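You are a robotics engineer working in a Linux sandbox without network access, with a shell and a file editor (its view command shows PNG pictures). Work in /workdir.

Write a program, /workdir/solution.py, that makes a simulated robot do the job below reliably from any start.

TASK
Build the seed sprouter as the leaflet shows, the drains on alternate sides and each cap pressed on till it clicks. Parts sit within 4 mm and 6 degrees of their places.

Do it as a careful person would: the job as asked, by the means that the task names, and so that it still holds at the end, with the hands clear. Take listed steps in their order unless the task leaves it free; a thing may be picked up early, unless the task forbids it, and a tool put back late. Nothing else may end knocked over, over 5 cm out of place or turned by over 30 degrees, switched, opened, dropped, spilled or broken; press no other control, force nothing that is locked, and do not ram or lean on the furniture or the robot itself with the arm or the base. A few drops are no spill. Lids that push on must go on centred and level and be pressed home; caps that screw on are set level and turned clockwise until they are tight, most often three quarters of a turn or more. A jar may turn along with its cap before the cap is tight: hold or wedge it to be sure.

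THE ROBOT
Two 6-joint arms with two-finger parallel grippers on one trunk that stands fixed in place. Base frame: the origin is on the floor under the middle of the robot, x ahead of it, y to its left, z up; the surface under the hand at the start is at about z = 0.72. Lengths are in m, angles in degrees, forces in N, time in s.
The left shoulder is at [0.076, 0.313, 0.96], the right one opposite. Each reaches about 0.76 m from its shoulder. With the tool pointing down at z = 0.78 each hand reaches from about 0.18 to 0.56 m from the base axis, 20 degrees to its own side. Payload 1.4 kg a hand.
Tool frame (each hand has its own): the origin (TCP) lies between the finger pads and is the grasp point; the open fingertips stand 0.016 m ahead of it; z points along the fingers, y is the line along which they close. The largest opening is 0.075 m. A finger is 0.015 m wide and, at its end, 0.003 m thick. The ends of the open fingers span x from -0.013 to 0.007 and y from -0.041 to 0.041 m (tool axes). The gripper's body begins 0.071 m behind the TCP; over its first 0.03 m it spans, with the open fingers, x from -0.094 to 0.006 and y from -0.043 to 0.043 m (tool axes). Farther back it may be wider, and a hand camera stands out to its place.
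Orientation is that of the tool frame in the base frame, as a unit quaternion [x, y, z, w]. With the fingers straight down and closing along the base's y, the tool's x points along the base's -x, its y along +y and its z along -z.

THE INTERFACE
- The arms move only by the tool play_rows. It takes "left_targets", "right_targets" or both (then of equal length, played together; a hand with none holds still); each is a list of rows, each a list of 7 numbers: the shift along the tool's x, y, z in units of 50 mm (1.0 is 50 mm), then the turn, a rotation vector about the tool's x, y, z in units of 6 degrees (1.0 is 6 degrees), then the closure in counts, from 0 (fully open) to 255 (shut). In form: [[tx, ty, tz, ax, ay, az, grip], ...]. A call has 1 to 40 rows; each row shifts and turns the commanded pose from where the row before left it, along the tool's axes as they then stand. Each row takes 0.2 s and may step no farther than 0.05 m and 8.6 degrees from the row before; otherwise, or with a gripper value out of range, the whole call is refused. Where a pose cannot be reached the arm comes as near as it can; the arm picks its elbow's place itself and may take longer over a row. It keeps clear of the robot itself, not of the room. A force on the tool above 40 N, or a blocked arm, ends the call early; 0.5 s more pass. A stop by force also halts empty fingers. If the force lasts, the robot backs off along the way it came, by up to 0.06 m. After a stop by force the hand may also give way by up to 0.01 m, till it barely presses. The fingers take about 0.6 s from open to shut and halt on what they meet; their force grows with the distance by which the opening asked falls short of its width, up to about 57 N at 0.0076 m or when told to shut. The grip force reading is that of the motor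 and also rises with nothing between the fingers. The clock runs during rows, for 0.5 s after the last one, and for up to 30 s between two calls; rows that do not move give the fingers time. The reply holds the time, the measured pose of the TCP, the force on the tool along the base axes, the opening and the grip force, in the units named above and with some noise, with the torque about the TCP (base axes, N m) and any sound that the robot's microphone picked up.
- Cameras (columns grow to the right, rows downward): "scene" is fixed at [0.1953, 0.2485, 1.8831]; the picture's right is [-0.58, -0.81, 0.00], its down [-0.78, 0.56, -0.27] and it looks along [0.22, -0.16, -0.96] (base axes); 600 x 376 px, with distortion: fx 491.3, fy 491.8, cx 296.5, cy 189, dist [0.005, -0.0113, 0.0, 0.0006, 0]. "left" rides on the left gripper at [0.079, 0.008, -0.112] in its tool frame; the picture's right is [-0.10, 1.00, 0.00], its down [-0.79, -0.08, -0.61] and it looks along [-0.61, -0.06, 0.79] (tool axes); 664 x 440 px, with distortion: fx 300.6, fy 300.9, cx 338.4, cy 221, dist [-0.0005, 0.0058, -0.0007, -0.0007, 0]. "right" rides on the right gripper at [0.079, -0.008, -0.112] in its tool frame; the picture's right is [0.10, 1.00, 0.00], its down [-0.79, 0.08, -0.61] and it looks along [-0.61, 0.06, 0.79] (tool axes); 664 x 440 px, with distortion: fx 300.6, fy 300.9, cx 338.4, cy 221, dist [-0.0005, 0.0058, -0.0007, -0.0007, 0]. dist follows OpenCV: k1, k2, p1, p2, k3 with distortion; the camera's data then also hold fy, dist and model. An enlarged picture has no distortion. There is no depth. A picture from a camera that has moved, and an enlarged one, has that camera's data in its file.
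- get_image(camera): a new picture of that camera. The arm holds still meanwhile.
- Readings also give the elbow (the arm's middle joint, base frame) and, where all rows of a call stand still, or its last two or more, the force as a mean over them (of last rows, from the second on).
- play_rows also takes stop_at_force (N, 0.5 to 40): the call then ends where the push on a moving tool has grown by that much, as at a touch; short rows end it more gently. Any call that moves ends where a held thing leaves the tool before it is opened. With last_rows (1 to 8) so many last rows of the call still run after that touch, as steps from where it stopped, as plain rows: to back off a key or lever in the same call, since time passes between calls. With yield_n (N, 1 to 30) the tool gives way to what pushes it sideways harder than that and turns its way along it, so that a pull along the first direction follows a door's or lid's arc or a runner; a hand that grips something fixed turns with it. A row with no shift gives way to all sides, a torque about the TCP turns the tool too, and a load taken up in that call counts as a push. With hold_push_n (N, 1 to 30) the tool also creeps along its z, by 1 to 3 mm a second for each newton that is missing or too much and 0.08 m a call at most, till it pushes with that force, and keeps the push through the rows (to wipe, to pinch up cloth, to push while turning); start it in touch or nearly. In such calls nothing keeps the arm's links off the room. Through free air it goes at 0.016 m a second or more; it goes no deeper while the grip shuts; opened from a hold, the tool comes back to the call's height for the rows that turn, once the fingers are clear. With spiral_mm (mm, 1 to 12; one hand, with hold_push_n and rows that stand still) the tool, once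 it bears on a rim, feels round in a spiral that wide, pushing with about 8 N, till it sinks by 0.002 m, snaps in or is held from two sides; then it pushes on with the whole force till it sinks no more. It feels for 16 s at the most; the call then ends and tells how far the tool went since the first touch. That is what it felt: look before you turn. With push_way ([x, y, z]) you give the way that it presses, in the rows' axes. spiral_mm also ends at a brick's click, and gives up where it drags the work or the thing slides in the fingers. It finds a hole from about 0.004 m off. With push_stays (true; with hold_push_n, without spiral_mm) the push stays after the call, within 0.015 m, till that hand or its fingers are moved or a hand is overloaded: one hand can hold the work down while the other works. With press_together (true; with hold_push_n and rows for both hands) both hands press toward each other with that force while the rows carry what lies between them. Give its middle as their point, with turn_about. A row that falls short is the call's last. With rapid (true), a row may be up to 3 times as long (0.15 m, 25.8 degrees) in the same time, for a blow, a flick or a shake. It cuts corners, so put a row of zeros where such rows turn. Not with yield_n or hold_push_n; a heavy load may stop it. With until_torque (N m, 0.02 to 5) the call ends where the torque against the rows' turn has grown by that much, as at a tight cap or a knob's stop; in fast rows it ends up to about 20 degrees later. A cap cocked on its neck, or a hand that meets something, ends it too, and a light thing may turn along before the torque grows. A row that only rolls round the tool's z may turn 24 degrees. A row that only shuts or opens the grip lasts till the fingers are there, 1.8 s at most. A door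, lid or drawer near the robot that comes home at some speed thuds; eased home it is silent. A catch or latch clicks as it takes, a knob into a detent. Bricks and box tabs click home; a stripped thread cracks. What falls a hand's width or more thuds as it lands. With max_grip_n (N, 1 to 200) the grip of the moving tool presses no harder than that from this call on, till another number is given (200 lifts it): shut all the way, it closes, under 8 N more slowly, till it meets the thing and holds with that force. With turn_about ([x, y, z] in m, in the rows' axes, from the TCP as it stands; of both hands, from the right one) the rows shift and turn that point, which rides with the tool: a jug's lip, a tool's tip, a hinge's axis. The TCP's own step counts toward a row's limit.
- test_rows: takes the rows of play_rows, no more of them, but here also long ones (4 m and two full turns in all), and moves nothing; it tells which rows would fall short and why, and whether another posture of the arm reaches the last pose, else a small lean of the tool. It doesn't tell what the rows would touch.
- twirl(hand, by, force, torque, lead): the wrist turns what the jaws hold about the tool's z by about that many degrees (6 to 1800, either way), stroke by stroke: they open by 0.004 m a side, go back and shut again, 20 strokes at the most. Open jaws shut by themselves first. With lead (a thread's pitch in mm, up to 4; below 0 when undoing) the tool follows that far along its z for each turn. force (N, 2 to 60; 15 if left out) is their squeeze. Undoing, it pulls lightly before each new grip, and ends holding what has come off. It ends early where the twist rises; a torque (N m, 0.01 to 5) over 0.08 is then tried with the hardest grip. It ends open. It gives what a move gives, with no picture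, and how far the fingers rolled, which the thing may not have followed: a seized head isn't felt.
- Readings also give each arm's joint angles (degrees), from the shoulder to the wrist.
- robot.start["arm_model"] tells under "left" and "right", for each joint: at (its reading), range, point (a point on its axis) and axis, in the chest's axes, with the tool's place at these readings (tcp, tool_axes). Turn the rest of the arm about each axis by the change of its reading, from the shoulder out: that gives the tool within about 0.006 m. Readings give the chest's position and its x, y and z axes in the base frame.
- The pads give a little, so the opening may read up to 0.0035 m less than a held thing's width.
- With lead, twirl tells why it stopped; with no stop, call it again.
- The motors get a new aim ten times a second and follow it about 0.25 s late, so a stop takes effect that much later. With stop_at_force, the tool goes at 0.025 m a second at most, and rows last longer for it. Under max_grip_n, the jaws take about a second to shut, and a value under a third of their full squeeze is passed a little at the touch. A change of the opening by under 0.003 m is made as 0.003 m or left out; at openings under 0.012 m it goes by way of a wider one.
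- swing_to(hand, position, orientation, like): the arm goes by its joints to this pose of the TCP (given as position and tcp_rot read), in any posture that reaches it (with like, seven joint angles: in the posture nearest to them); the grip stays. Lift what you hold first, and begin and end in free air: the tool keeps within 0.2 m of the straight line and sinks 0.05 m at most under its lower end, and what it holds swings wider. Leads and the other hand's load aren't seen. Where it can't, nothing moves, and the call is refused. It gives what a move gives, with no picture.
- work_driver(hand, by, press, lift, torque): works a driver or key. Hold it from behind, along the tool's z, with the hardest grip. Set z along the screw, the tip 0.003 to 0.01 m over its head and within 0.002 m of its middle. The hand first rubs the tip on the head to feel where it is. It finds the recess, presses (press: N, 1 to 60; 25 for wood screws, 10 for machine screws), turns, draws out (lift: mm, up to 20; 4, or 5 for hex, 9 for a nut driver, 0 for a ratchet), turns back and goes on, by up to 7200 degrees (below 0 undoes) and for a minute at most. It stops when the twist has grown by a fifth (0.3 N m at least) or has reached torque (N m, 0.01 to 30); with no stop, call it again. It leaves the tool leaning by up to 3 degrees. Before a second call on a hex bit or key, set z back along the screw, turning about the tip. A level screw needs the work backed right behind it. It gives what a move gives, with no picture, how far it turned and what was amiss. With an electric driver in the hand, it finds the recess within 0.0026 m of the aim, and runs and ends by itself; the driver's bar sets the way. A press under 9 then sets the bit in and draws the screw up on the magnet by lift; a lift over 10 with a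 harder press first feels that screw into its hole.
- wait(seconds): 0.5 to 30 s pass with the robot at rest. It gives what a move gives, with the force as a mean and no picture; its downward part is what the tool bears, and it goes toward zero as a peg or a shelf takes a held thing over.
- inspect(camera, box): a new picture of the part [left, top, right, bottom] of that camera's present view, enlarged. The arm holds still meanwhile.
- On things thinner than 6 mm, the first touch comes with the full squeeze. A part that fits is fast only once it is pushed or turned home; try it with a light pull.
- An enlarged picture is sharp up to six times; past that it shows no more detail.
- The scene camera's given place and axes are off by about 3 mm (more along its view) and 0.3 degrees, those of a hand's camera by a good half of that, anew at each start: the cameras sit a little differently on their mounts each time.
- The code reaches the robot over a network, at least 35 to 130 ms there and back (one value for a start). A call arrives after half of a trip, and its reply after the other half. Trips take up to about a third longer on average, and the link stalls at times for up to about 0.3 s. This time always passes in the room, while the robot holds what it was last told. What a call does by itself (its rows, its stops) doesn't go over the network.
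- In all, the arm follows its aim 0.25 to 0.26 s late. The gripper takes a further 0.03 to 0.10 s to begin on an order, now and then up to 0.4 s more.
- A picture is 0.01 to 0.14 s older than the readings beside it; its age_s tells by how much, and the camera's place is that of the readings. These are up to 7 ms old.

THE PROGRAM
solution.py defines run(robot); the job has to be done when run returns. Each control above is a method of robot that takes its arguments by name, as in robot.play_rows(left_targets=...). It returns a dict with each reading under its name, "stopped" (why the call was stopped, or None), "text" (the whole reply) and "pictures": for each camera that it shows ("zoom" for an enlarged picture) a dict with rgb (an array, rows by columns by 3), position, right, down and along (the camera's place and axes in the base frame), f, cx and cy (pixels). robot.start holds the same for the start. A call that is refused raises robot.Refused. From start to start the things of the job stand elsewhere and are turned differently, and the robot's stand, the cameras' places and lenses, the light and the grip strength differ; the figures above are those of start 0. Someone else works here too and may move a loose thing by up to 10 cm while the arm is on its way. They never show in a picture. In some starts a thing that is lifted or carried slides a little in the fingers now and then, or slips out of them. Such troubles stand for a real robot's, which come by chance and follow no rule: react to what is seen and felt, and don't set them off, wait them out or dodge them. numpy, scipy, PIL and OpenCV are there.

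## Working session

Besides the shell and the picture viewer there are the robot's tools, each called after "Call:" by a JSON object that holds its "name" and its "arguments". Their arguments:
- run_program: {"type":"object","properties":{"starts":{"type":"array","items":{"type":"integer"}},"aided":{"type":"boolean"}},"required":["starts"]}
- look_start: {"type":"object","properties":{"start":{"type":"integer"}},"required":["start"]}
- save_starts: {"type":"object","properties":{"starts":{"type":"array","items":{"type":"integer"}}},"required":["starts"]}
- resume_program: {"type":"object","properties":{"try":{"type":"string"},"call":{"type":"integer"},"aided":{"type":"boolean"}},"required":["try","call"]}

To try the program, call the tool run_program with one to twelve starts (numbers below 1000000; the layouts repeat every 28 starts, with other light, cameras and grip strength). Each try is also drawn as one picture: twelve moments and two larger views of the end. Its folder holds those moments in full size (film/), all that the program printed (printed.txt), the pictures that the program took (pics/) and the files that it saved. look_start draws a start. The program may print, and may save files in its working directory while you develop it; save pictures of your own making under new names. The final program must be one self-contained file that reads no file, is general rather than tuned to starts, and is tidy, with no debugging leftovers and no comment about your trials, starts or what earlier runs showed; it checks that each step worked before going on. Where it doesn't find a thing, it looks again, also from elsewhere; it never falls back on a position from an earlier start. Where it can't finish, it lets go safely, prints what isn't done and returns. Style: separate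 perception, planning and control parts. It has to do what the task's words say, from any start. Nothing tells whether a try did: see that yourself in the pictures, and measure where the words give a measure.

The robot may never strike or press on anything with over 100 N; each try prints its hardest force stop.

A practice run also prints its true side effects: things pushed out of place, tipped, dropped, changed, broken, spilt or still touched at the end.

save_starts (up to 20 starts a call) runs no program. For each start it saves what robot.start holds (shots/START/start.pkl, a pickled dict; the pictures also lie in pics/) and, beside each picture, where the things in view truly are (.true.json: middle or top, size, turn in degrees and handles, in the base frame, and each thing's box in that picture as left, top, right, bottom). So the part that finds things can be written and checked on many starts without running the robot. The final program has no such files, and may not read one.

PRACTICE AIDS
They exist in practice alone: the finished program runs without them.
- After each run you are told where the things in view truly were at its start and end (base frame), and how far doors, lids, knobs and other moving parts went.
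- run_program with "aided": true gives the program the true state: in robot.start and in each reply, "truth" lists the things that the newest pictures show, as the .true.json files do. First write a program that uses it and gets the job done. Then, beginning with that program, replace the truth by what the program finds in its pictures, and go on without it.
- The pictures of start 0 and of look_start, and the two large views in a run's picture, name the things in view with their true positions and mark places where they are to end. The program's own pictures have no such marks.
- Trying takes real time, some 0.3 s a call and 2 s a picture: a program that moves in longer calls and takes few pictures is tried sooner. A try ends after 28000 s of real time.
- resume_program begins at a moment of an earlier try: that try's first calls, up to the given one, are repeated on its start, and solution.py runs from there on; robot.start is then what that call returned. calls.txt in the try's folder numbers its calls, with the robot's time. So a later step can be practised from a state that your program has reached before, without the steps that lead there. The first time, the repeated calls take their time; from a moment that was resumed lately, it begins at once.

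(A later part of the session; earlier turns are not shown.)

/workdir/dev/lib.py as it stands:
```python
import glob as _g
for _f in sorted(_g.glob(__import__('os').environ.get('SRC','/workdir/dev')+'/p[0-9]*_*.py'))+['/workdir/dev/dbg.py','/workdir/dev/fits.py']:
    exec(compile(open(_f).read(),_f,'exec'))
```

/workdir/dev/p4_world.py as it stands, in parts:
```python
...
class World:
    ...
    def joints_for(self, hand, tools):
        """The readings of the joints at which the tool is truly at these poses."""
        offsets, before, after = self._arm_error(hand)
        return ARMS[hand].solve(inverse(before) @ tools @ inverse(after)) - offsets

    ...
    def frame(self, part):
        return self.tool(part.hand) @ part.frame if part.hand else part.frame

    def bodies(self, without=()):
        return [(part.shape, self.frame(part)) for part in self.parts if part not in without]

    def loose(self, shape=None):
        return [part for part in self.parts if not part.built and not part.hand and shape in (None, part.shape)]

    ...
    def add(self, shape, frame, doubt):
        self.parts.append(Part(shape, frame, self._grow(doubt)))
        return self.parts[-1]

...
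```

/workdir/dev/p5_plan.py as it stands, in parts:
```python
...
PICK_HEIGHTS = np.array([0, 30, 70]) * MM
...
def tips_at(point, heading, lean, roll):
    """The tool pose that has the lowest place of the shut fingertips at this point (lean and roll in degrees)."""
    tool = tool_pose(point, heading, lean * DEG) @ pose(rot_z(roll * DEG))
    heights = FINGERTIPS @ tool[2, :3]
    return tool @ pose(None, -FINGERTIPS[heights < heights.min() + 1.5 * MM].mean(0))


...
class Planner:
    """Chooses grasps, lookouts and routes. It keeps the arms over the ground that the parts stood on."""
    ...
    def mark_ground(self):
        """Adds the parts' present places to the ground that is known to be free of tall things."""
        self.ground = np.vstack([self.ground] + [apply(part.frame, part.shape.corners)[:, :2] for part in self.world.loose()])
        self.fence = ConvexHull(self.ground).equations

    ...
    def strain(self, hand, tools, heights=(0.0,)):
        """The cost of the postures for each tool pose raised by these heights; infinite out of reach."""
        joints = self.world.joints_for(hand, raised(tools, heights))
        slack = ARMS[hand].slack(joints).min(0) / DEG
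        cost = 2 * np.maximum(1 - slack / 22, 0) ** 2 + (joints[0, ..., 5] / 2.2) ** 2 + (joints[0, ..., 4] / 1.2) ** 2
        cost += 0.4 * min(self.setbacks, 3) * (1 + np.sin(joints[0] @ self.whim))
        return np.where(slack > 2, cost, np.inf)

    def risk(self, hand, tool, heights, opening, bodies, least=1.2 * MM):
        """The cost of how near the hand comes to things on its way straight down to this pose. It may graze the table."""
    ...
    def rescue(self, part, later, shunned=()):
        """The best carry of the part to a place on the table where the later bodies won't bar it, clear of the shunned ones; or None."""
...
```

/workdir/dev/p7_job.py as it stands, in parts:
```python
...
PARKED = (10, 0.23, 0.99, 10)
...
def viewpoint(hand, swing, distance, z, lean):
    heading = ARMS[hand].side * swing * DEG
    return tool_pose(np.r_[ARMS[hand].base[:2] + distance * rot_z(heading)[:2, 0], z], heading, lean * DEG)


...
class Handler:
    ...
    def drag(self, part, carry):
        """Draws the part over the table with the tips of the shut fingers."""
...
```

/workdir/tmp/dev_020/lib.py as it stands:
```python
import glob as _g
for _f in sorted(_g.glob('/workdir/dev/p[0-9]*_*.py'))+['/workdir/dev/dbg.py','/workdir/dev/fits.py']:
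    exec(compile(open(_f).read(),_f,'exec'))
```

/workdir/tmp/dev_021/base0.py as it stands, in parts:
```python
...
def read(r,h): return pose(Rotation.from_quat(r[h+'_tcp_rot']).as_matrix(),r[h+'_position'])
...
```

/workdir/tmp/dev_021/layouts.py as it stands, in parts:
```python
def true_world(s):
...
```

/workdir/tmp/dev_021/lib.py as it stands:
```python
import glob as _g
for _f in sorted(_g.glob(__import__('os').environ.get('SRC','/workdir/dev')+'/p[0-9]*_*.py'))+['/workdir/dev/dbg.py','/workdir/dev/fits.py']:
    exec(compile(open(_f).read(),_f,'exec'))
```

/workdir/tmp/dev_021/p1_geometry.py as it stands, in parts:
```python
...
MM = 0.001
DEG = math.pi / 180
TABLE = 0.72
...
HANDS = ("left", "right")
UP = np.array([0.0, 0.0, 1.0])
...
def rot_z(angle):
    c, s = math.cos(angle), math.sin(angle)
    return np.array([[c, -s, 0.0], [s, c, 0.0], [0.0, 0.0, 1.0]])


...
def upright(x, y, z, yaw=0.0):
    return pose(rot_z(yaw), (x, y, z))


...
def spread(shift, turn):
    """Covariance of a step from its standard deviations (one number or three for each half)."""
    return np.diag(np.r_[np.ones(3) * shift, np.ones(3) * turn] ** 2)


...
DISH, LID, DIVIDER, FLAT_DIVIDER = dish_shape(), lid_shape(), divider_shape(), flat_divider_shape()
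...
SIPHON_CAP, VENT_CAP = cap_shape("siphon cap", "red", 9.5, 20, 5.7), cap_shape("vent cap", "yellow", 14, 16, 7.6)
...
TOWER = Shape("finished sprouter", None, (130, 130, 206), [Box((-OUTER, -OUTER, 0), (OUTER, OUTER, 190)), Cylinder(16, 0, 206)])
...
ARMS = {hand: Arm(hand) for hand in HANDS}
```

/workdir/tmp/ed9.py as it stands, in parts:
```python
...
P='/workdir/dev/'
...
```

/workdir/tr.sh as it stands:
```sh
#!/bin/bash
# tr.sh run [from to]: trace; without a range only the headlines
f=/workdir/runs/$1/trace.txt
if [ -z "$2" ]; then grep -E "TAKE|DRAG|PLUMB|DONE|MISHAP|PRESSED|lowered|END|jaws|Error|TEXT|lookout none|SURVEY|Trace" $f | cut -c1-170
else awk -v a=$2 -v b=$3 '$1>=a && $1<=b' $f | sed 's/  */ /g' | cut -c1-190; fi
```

```bash
cd /workdir/dev && cat layouts.py && cat > h1.py <<'E'
from lib import *
exec(open('layouts.py').read())
w=true_world(24); P=Planner(w)
if not w.loose(DISH): w.add(DISH,upright(0.472,0.1,TABLE),spread(MM,DEG))
P.mark_ground()
w.error[w.arm_states['left'][:6]]=np.array([-0.2,0.9,-0.1,-3.5,-0.7,-0.3])*DEG
w.error[w.arm_states['left'][6:9]]+=np.array([3.95,0,-0.64])*MM*-3.5
for h in HANDS: w.read[h]=viewpoint(h,*PARKED); w.opening[h]=0
p=max(w.loose(SIPHON_CAP),key=lambda p:p.frame[0,3]+p.frame[1,3]); print(p.frame[:3,3])
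later=[(TOWER,w.loose(DISH)[0].frame)]
print(P.rescue(p,later),P.drag(p,later))
hand='left'; bearing=math.atan2(*(p.frame[:3,3]-ARMS[hand].base)[1::-1]); way=-rot_z(bearing)[:,0]
spot=p.frame[:3,3]+p.shape.size[2]*UP-4*MM*way
for lean in (54,58,62,66,70):
  for roll in (-110,-90,-70,70,90,110):
    t=tips_at(spot,bearing,lean,roll)
    print(lean,roll,np.round(w.joints_for(hand,t)/DEG),'strain %.1f'%P.strain(hand,t,PICK_HEIGHTS),'risk %.1f'%P.risk(hand,t,PICK_HEIGHTS,0.0,w.bodies([p])))
E
python3 h1.py
```

```text
def true_world(s):
    st=pickle.load(open(f'/workdir/shots/{s}/start.pkl','rb')); w=World(st); th={}
    for f in glob.glob(f'/workdir/shots/{s}/pics/*.true.json'):
        for t in json.load(open(f))['things']: th[t['name'],tuple(t['centre'])]=t
    for t in th.values():
        if t['name'] in SHAPES and t['name']!='white tray divider': w.add(SHAPES[t['name']],truth_pose(t),spread(MM,DEG))
    if not w.loose(DISH): w.add(DISH,upright(.472,.1,TABLE,-90*DEG),spread(MM,DEG))
    return w
[0.714 0.6   0.72 ]
None None
54 -110 [  28.   90.   19.   21.    3. -107.] strain inf risk 1.1
54 -90 [ 29.  97.   1.  32.   4. -87.] strain inf risk 1.1
54 -70 [ 29.  96.  -4.  34.   4. -67.] strain inf risk 0.8
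54 70 [20. 96. -4. 34. -3. 68.] strain inf risk 0.0
54 90 [20. 97. -0. 32. -3. 88.] strain inf risk 0.0
54 110 [ 21.  90.  18.  22.  -3. 108.] strain inf risk 0.5
58 -110 [  28.   88.   26.   11.    3. -108.] strain 1.8 risk inf
58 -90 [ 29.  89.  20.  16.   4. -87.] strain inf risk 0.8
58 -70 [ 29.  94.   8.  24.   4. -67.] strain inf risk 0.6
58 70 [20. 96.  4. 26. -4. 68.] strain inf risk 0.0
58 90 [20. 90. 19. 17. -4. 88.] strain inf risk 0.0
58 110 [ 20.  88.  26.  12.  -3. 108.] strain 1.9 risk inf
62 -110 [  28.   88.   31.    3.    4. -108.] strain 1.3 risk inf
62 -90 [ 29.  88.  27.   7.   4. -87.] strain 1.5 risk 0.6
62 -70 [ 29.  89.  22.  11.   4. -67.] strain inf risk 0.4
62 70 [20. 89. 20. 12. -4. 68.] strain inf risk 0.0
62 90 [20. 88. 26.  7. -4. 88.] strain 1.6 risk 0.0
62 110 [ 20.  88.  30.   3.  -3. 108.] strain 1.4 risk inf
66 -110 [  28.   88.   33.   -4.    4. -108.] strain 1.3 risk inf
66 -90 [ 29.  88.  31.  -1.   4. -88.] strain 1.0 risk 0.6
66 -70 [ 29.  87.  28.   2.   4. -68.] strain 1.2 risk 0.3
66 70 [20. 88. 27.  3. -4. 68.] strain 1.3 risk 0.1
66 90 [20. 88. 30. -1. -4. 89.] strain 1.1 risk 0.2
66 110 [ 20.  89.  33.  -4.  -3. 109.] strain 1.4 risk inf
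70 -110 [  28.   90.   34.  -11.    4. -108.] strain 1.4 risk inf
70 -90 [ 29.  89.  33.  -9.   4. -88.] strain 0.9 risk 1.9
70 -70 [ 29.  88.  32.  -6.   4. -68.] strain 0.8 risk 1.0
70 70 [20. 88. 31. -5. -4. 69.] strain 0.8 risk 0.8
70 90 [20. 89. 32. -8. -4. 89.] strain 0.9 risk 1.6
70 110 [ 20.  90.  34. -10.  -4. 109.] strain 1.5 risk inf
```

```bash
cd /workdir && for s in 14 15 16 17 18 19 20 21 22 23 25; do echo "$s $(grep -h 'END stack' runs/023_start$s/trace.txt | cut -c13-)"; done; ./tr.sh 023_start18 | grep -E "PLUMB|DONE|MISHAP|lookout" | cut -c1-120; ./tr.sh 023_start21 | grep -E "PLUMB|DONE|MISHAP|lookout|DRAG" | cut -c1-120
```

```text
14 END stack seed(0.1,-1.0) seed(1.1,-0.4) seed(1.4,-2.5) wate(0.4,-0.8) lid(0.5,-0.6)
15 END stack seed(0.7,-0.4) seed(0.2,1.3) seed(0.8,0.1) wate(1.0,0.7) lid(0.6,-0.2)
16 END stack seed(0.2,-1.3) seed(0.8,-0.0) seed(0.4,0.9) wate(0.5,-1.3) lid(0.1,-0.6)
17 END stack seed(-0.9,-0.5) seed(0.8,0.0) seed(0.3,1.0) wate(0.5,1.2) lid(0.7,0.4)
18 END stack seed(-0.1,0.7) seed(-0.3,0.7) seed(0.2,0.7) wate(0.9,-0.1) lid(0.9,-0.5)
19 END stack seed(0.1,0.1) seed(0.1,-0.3) seed(0.7,-0.5) wate(0.7,-0.2) lid(0.5,-0.9)
20 END stack seed(-0.2,-1.2) seed(-0.1,-1.5) seed(0.4,-1.2) wate(-0.1,0.3) lid(0.6,-0.9)
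21 END stack seed(0.1,-0.3) seed(0.9,-0.3) seed(0.3,-0.4) wate(-0.1,-0.2) lid(0.9,-0.5)
22 END stack seed(0.9,-0.4) seed(1.6,0.7) seed(1.5,0.2) wate(-0.2,0.7) lid(-0.1,0.5)
23 END stack seed(-0.3,0.4) seed(0.5,0.6) seed(0.1,0.1) wate(0.2,0.3) lid(0.5,-0.0)
25 END stack seed(0.6,-0.4) seed(0.8,-0.6) seed(0.5,1.0) wate(0.2,0.9) lid(0.6,0.5)
  94   94.3 DONE seed tray rel [0.6 -0.0 -0.3|0.3 0.0 0.1] at (422,49,38.7 y-89.9 t0.3)
 139  145.6 DONE divider rel [0.4 0.8 -0.7|0.4 -0.2 0.4] at (423,50,49.1 y90.5 t0.7)
 183  198.9   PLUMB [0.2 0.2]
 186  202.3 DONE siphon cap rel [0.0 0.0 0.0|0.0 0.0 0.0] at (422,17,49.7 y-105.0 t0.2)
 226  255.6 DONE seed tray rel [-0.3 -0.2 -0.1|0.1 -0.1 -0.1] at (422,50,73.6 y90.1 t0.2)
 272  306.0 DONE divider rel [0.8 0.0 -0.0|-2.4 -0.2 0.4] at (423,50,84.8 y90.5 t2.3)
 313  356.6   PLUMB [0.  0.5]
 316  360.1 DONE siphon cap rel [0.0 0.0 0.0|0.0 0.0 0.0] at (422,83,84.7 y-74.9 t0.1)
 348  403.9 DONE seed tray rel [0.4 0.1 0.0|-0.0 0.1 0.1] at (422,50,108.7 y-89.8 t0.1)
 397  460.5 DONE divider rel [-0.1 0.4 0.1|-3.5 -0.1 0.1] at (422,51,119.8 y90.2 t3.5)
 445  522.3   PLUMB [0.2 0.8]
 448  525.8 DONE siphon cap rel [0.0 0.0 0.0|0.0 0.0 0.0] at (422,17,119.7 y-135.0 t0.0)
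 486  588.2 DONE water tray rel [0.1 -0.5 0.3|-0.1 0.0 0.1] at (422,50,144.3 y90.0 t0.1)
 526  635.0   PLUMB [ 0.9 -0.1]
 529  638.4 DONE siphon cap rel [0.0 0.0 0.0|0.0 0.0 0.0] at (423,83,155.0 y-45.1 t0.1)
 562  679.3 DONE lid rel [-0.1 -0.6 0.6|0.1 -0.1 -0.1] at (423,49,179.6 y-0.2 t0.1)
 574  699.0 MISHAP the left arm was stopped: stopped in row 9 (left hand): the held thing left the tool; the commanded p
 632  756.9   PLUMB [ 0.9 -0.5]
 635  760.1 DONE vent cap rel [0.0 0.0 0.0|0.0 0.0 0.0] at (423,49,209.4 y15.3 t0.1)
  95   96.1 DONE seed tray rel [0.3 0.5 0.1|0.1 -0.1 -0.0] at (422,-51,39.2 y-90.1 t0.1)
 149  161.2 DONE divider rel [-7.5 0.4 0.8|-0.5 -2.0 -0.1] at (415,-51,51.0 y89.8 t2.2)
 194  216.8   PLUMB [ 0.3 -0.6]
 197  220.3 DONE siphon cap rel [0.0 0.0 0.0|0.0 0.0 0.0] at (422,-85,50.1 y-30.3 t0.1)
 241  283.6 DONE seed tray rel [0.9 0.1 -0.1|0.0 0.0 0.0] at (423,-51,74.1 y89.9 t0.1)
 295  344.2 DONE divider rel [1.2 -0.5 -0.5|-1.1 0.1 -0.2] at (424,-52,84.5 y89.6 t1.1)
 345  399.2   PLUMB [ 1.2 -0.6]
 348  402.5 DONE siphon cap rel [0.0 0.0 0.0|0.0 0.0 0.0] at (423,-19,84.9 y-45.3 t0.1)
 400  493.1 DONE seed tray rel [-0.5 -0.5 -0.1|-0.0 0.0 -0.1] at (423,-52,108.9 y-90.3 t0.1)
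 461  564.6 DONE divider rel [5.4 -0.9 -0.7|-2.0 -0.1 0.1] at (428,-53,119.1 y89.8 t2.1)
 511  626.1   PLUMB [ 0.5 -0.1]
 514  629.9 DONE siphon cap rel [0.0 0.0 0.0|0.0 0.0 0.0] at (424,-84,119.9 y-72.5 t0.1)
 545  676.9 DONE water tray rel [0.2 0.5 0.2|-0.1 -0.2 0.4] at (423,-51,144.2 y92.9 t0.2)
 610  757.7   PLUMB [-0.1 -0.1]
 613  761.2 DONE siphon cap rel [0.0 0.0 0.0|0.0 0.0 0.0] at (420,-18,155.0 y-162.1 t0.2)
 646  810.6 DONE lid rel [-0.3 1.2 0.3|0.0 0.0 0.0] at (422,-50,179.2 y92.9 t0.1)
 692  865.8   PLUMB [ 0.9 -0.5]
 695  869.1 DONE vent cap rel [0.0 0.0 0.0|0.0 0.0 0.0] at (423,-52,209.3 y-42.1 t0.1)
```

```bash
cd /workdir && f(){ ./tr.sh $1 $2 $3 | grep -v "loosen\| fit \|inch" | cut -c1-130; }; f 023_start21 136 149; echo ...; ./tr.sh 023_start21 496 545 | grep "fit . .* seed tray.*sd \[[0-3]\|play\|pushed\|TAKE\|INSTALL" | cut -c1-140 | head -70
```

```text
 136 149.8 LOWER from [-0.1 -0.5 24.7|0.1 -0.1 0.1] in hand (1,-0,-696.9 y-152.8 t179.5)
 137 151.8 play r 2 d=5.0 g255 (421.5 -41.7 96.9) F [0.8, 0.4, 1.1] o=1.9 
 138 152.9 play r 2 d=5.0 g255 (422.1 -41.2 92.3) F [-1.3, -0.2, 1.5] o=1.9 
 139 153.9 play r 2 d=5.0 g255 (421.8 -41.0 87.0) F [-0.8, -0.3, 0.3] o=1.9 
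 140 154.9 play r 2 d=5.0 g255 (422.1 -40.9 82.7) F [-0.4, 0.1, 0.6] o=1.9 
 141 156.0 play r 2 d=5.0 g255 (421.8 -41.2 77.4) F [-0.6, 0.3, 1.2] o=1.9 
 142 157.0 play r 2 d=2.0 g255 (421.7 -41.1 76.6) F [0.0, 0.6, 3.8] o=1.9 
 142 157.0 lowered [-0.7 -0.5 -0.3|0.2 0.0 0.1] lag 2.0
 144 157.0 let go at [-6.9 -0.5 -0.2|-0.6 -0.4 0.3]
 145 159.2 play r 2 d=0.0 g207 (421.7 -40.8 75.9) F [-0.7, 0.1, 0.8] o=13.9 
 146 161.2 play r 7 d=61.3 g207 (422.7 -39.8 133.1) F [-0.1, -0.6, -1.7] o=13.9 
 149 161.2 DONE divider rel [-7.5 0.4 0.8|-0.5 -2.0 -0.1] at (415,-51,51.0 y89.8 t2.2)
 149 161.2 TAKE siphon cap (538,154,-0.0 y-0.0 t0.0) left lean 20 cost 2.2 
...
 497 614.7 play l 4 d=19.5 g255 (418.9 -77.1 142.0) F [-0.2, 0.1, 8.7] o=17.8 
 497 614.7 pushed 6.0 F [-0.2 0.1 8.7] drift [-1.0 0.3 -1.1|0.2 0.2 0.0]
 498 616.0 play l 3 d=13.8 g255 (419.4 -75.4 140.4) F [-3.4, 2.9, 11.8] o=17.8 
 498 616.0 pushed 9.5 F [-3.4 2.9 11.8] drift [-0.5 2.0 -1.6|0.6 0.4 0.1]
 499 617.2 play l 3 d=14.0 g255 (417.7 -74.5 137.7) F [-1.0, 1.3, 16.4] o=17.8 
 499 617.2 pushed 13.0 F [-1. 1.3 16.4] drift [-2.2 2.9 -2.7|0.5 0.4 0.1]
 500 619.5 play l 8 d=47.0 g255 (420.2 -79.8 141.4) F [-2.7, 2.8, 8.2] o=17.7 
 500 619.5 pushed 0.0 F [-2.7 2.8 8.2] drift [0.3 -2.4 3.7|-0.7 -0.0 -0.0]
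 501 619.5 fit r x2.8 seed tray n124 m0.89 0.57 r0.45 s0.70 [0.1 -4.5 0.1|0.0 0.0 2.9] sd [2.3 2.2 0.7|0.3 0.3 0.8]
 502 620.8 play l 2 d=3.0 g255 (421.0 -79.2 141.6) F [-1.0, 0.4, 7.8] o=17.7 
 503 620.8 fit r x2.8 seed tray n124 m0.89 0.53 r0.41 s0.68 [-0.2 -0.4 0.0|0.1 0.0 0.6] sd [2.3 2.2 0.6|0.3 0.3 0.8]
 504 622.1 play l 2 d=3.0 g255 (421.0 -78.4 141.7) F [0.2, -1.2, 6.5] o=17.7 
 505 622.1 fit r x2.8 seed tray n125 m0.88 0.54 r0.43 s0.68 [-0.0 0.1 0.0|-0.0 -0.0 0.1] sd [2.2 2.2 0.6|0.3 0.3 0.8]
 506 623.4 play l 2 d=3.0 g255 (421.4 -77.6 141.9) F [-0.2, -3.0, 3.4] o=17.7 
 507 623.4 fit r x2.8 seed tray n124 m0.87 0.56 r0.38 s0.67 [-0.1 0.1 0.0|-0.0 0.0 -0.0] sd [2.2 2.2 0.6|0.3 0.3 0.8]
 508 624.7 play l 2 d=3.0 g255 (421.2 -74.3 142.1) F [2.2, -3.2, 1.9] o=17.7 
 509 624.7 fit r x2.8 seed tray n125 m0.87 0.84 r0.45 s0.76 [-0.2 3.5 0.0|-0.0 -0.0 0.0] sd [2.2 2.2 0.5|0.3 0.3 0.8]
 510 626.1 play l 2 d=1.9 g255 (420.9 -72.6 142.6) F [2.5, -4.6, 2.4] o=17.7 
 511 626.1 fit r x2.8 seed tray n125 m0.87 0.84 r0.43 s0.75 [-0.0 1.8 0.1|-0.1 -0.0 0.0] sd [2.2 2.2 0.5|0.3 0.3 0.8]
 512 627.6 play l 2 d=0.0 g163 (420.3 -68.7 139.7) F [-0.7, 0.0, 2.0] o=27.8 
 513 629.9 play l 8 d=57.4 g163 (421.3 -68.5 190.9) F [-0.8, 1.4, -1.9] o=27.8 
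 514 629.9 fit r x2.9 seed tray n150 m0.92 0.85 r0.65 s0.84 [0.0 -0.5 -0.1|0.1 0.0 -0.0] sd [0.7 0.7 0.5|0.3 0.3 0.4]
 514 629.9 TAKE water tray (359,-223,0.0 y-95.5 t0.1) right lean 0 cost 2.1 
 515 634.4 play l 17 d=468.8 g163 (287.9 336.9 274.1) F [2.9, 0.2, 1.1] o=27.8 
 516 635.7 play r 2 d=0.0 g194 (311.6 -204.3 298.6) F [0.4, 2.1, 1.1] o=18.0 
 517 640.5 play r 21 d=223.4 g194 (426.5 -227.4 114.3) F [-3.7, -0.4, 0.4] o=18.0 
 520 643.3 play r 8 d=42.9 g194 (423.9 -228.6 71.5) F [0.2, -0.8, 1.5] o=18.0 
 522 645.7 play r 7 d=30.1 g194 (424.9 -228.2 40.0) F [0.4, 0.3, 1.7] o=18.0 
 524 647.2 play r 2 d=0.0 g255 (424.7 -227.9 40.3) F [-2.1, 0.9, 1.4] o=2.4 
 525 649.5 play r 8 d=70.0 g255 (424.6 -227.6 107.8) F [0.5, 0.7, -2.5] o=2.4 
 526 649.5 INSTALL water tray on (422,-51,108.9 y-87.5 t0.1)
 527 658.8 play r 39 d=121.4 g255 (353.1 -43.6 222.7) F [-3.1, -4.5, -2.4] o=2.4 
 529 661.0 play l 2 d=0.0 g255 (287.1 337.4 273.9) F [1.9, -0.1, 1.4] o=0.0 
 530 664.8 play l 16 d=261.9 g255 (469.7 159.9 343.7) F [-4.3, 0.8, -2.7] o=0.0 
 531 664.8 fit l x3.9 seed tray n80 m0.75 0.67 r0.69 s0.72 [-1.0 -0.2 0.4|0.1 -0.1 -0.1] sd [3.6 3.2 2.9|0.6 0.6 0.6]
 532 664.8 fit l x2.5 seed tray n82 m0.76 0.53 r0.57 s0.66 [-0.0 -0.1 -0.1|0.1 0.0 0.0] sd [0.6 0.9 0.8|0.3 0.4 0.4]
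 533 667.1 play r 5 d=15.7 g255 (353.1 -44.9 207.4) F [1.3, 0.7, 0.2] o=2.4 
 534 668.9 play r 6 d=1.6 g255 (354.5 -43.0 208.0) F [1.5, 0.3, 1.2] o=2.4 
 535 668.9 fit l x2.7 seed tray n62 m0.83 0.53 r0.67 s0.71 [0.1 0.1 0.1|0.1 0.0 0.1] sd [0.5 0.7 0.7|0.3 0.4 0.4]
 536 671.0 play r 5 d=10.6 g255 (354.4 -43.5 196.7) F [-3.2, -4.1, -1.9] o=2.4 
 537 671.0 fit l x2.8 seed tray n52 m0.87 0.51 r0.23 s0.62 [0.0 0.2 0.0|0.1 0.1 0.0] sd [0.5 0.7 0.6|0.3 0.3 0.3]
 538 672.4 play r 2 d=5.0 g255 (354.8 -42.9 193.1) F [0.7, -0.3, 0.6] o=2.4 
 539 673.4 play r 2 d=5.0 g255 (354.9 -43.1 188.2) F [-0.3, -1.8, 1.2] o=2.4 
 540 673.4 fit l x2.9 seed tray n46 m0.66 0.63 r0.00 s0.65 [0.0 0.5 -0.0|0.1 0.1 0.0] sd [0.5 0.6 0.6|0.3 0.3 0.3]
 541 675.1 play r 2 d=0.0 g207 (355.2 -43.4 187.7) F [-1.9, -2.5, 0.6] o=14.4 
 542 676.9 play r 6 d=46.0 g207 (356.3 -43.2 230.4) F [0.5, 0.8, -1.5] o=14.4 
 543 676.9 fit l x3.9 seed tray n46 m0.49 0.80 r0.00 s0.60 [0.0 0.6 0.1|0.0 0.1 0.1] sd [0.5 0.6 0.6|0.3 0.3 0.3]
 545 676.9 TAKE siphon cap (505,483,-0.0 y-0.0 t0.0) left lean 38 cost 4.8 
```

```bash
cd /workdir && grep -c "lookout none" runs/02[23]_*/trace.txt | tr '\n' ' '; echo; for s in 15 16 19; do n=$(grep "does not go in" runs/023_start$s/trace.txt | awk '{print $1}'); echo "== $s"; ./tr.sh 023_start$s $((n-75)) $((n+45)) | grep -E "LOWER|lowered|TAKE|MISHAP|PRESSED|held off|INSTALL|lookout" | cut -c1-140; done
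```

```text
runs/022_start56/trace.txt:0 runs/022_start57/trace.txt:0 runs/022_start58/trace.txt:0 runs/022_start59/trace.txt:0 runs/022_start60/trace.txt:0 runs/022_start61/trace.txt:0 runs/022_start62/trace.txt:0 runs/022_start63/trace.txt:0 runs/022_start64/trace.txt:0 runs/022_start65/trace.txt:0 runs/022_start66/trace.txt:0 runs/022_start67/trace.txt:0 runs/023_start14/trace.txt:0 runs/023_start15/trace.txt:0 runs/023_start16/trace.txt:0 runs/023_start17/trace.txt:0 runs/023_start18/trace.txt:0 runs/023_start19/trace.txt:0 runs/023_start20/trace.txt:0 runs/023_start21/trace.txt:0 runs/023_start22/trace.txt:0 runs/023_start23/trace.txt:0 runs/023_start24/trace.txt:0 runs/023_start25/trace.txt:0 
== 15
 350 370.6 held off plan [-0.5 -0.1 -2.3|0.1 -0.3 -0.1]
 350 370.6 INSTALL siphon cap on (473,48,74.2 y89.8 t0.1)
 352 374.2 lookout [ -98. -316. 228.]
 367 388.0 LOWER from [0.5 -0.2 16.0|0.0 0.1 0.0] in hand (9,-0,-702.0 y-0.5 t142.3)
 371 392.3 lowered [1.2 1.0 9.2|0.6 -0.2 0.0] lag 3.3
 385 403.4 LOWER from [0.4 -0.4 15.7|-0.1 -0.1 0.0] in hand (9,-0,-701.7 y-0.5 t142.6)
 389 407.8 lowered [0.3 0.2 9.1|0.4 -0.3 -0.0] lag 3.5
 404 420.7 LOWER from [0.5 0.3 16.6|-0.1 0.1 -0.0] in hand (9,-0,-701.8 y-0.5 t142.5)
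 409 425.9 lowered [1.0 1.4 8.7|0.7 0.0 -0.0] lag 4.8
 412 427.2 MISHAP the siphon cap does not go in
 413 429.5 INSTALL siphon cap on (474,49,74.0 y90.1 t0.0)
 416 433.8 lookout [ -98. -316. 228.]
 436 453.7 LOWER from [0.1 -0.2 15.4|-0.0 0.0 0.0] in hand (8,-0,-701.7 y-0.6 t142.0)
 443 460.9 lowered [0.5 0.6 0.3|0.0 -0.1 0.0] lag 1.9
 448 467.4 PRESSED clicked True
== 16
 476 546.3 held off plan [-0.1 -0.1 -1.5|0.1 0.1 -0.1]
 476 546.3 INSTALL siphon cap on (423,-50,109.2 y-89.8 t0.1)
 478 550.5 lookout [-136. -244. 196.]
 495 569.0 LOWER from [-0.2 0.5 15.0|-0.0 0.1 0.0] in hand (9,-0,-701.7 y-0.3 t142.0)
 499 573.5 lowered [1.0 -1.2 9.5|-0.4 -0.4 0.0] lag 4.6
 509 582.9 LOWER from [-0.0 -0.2 15.5|-0.1 0.1 0.0] in hand (9,-0,-701.7 y-0.3 t141.2)
 513 587.3 lowered [0.4 -0.5 9.3|-0.1 -0.0 0.0] lag 3.8
 531 604.6 LOWER from [-0.1 0.1 17.9|-0.0 -0.0 0.0] in hand (9,-0,-701.7 y-0.2 t140.3)
 536 610.0 lowered [0.9 -1.7 9.3|-0.4 -0.3 -0.0] lag 3.9
 538 611.2 MISHAP the siphon cap does not go in
 539 613.5 INSTALL siphon cap on (424,-53,109.1 y-89.7 t0.1)
 542 618.5 lookout [-232. -236. 228.]
 554 630.6 LOWER from [-0.1 -0.6 15.4|0.0 0.1 -0.0] in hand (9,-0,-701.3 y-0.3 t141.9)
 561 637.9 lowered [1.0 0.4 0.1|-0.2 0.0 0.0] lag 1.7
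 565 643.7 PRESSED clicked True
 580 654.4 TAKE water tray (428,-217,0.0 y104.2 t0.0) right lean 10 cost 1.2 
== 19
 606 703.9 held off plan [-2.2 -0.1 -0.8|0.1 -0.3 -0.1]
 606 703.9 INSTALL siphon cap on (422,100,143.8 y90.2 t0.1)
 608 708.7 lookout [ 25. -279. 196.]
 628 729.4 LOWER from [0.6 0.2 16.1|0.3 0.3 -0.0] in hand (9,-0,-702.6 y-15.2 t131.3)
 632 733.7 lowered [2.8 -0.1 9.7|0.3 -0.7 -0.0] lag 3.5
 647 746.9 LOWER from [0.2 -0.3 16.2|0.2 0.1 -0.0] in hand (9,-0,-702.7 y-15.1 t131.5)
 651 751.2 lowered [3.1 -0.4 10.4|0.2 -0.7 0.0] lag 4.1
 674 772.0 LOWER from [0.3 -0.1 17.1|0.1 0.3 -0.0] in hand (9,-0,-702.7 y-15.1 t131.4)
 678 776.3 lowered [2.3 0.3 10.1|0.4 -0.5 0.0] lag 2.9
 681 777.6 MISHAP the siphon cap does not go in
 682 779.9 INSTALL siphon cap on (425,100,143.6 y89.8 t0.1)
 685 785.0 lookout [ -59. -326. 228.]
 708 807.0 LOWER from [0.3 0.7 17.3|0.1 -0.0 0.0] in hand (9,-0,-702.6 y-15.0 t131.4)
 716 815.4 lowered [1.2 0.9 0.2|0.3 -0.5 0.0] lag 2.4
 720 821.1 PRESSED clicked True
```

```bash
cd /workdir && wc -l dev/p*.py && ls
```

```text
   503 dev/p1_geometry.py
   256 dev/p2_fit.py
   164 dev/p3_find.py
   453 dev/p4_world.py
   438 dev/p5_plan.py
   113 dev/p6_motion.py
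   504 dev/p7_job.py
     6 dev/pv.py
  2437 total
build.sh
dev
last.sh
low.sh
ov.sh
pics
runs
shots
solution.py
start0
tmp
tools.py
tr.sh
```

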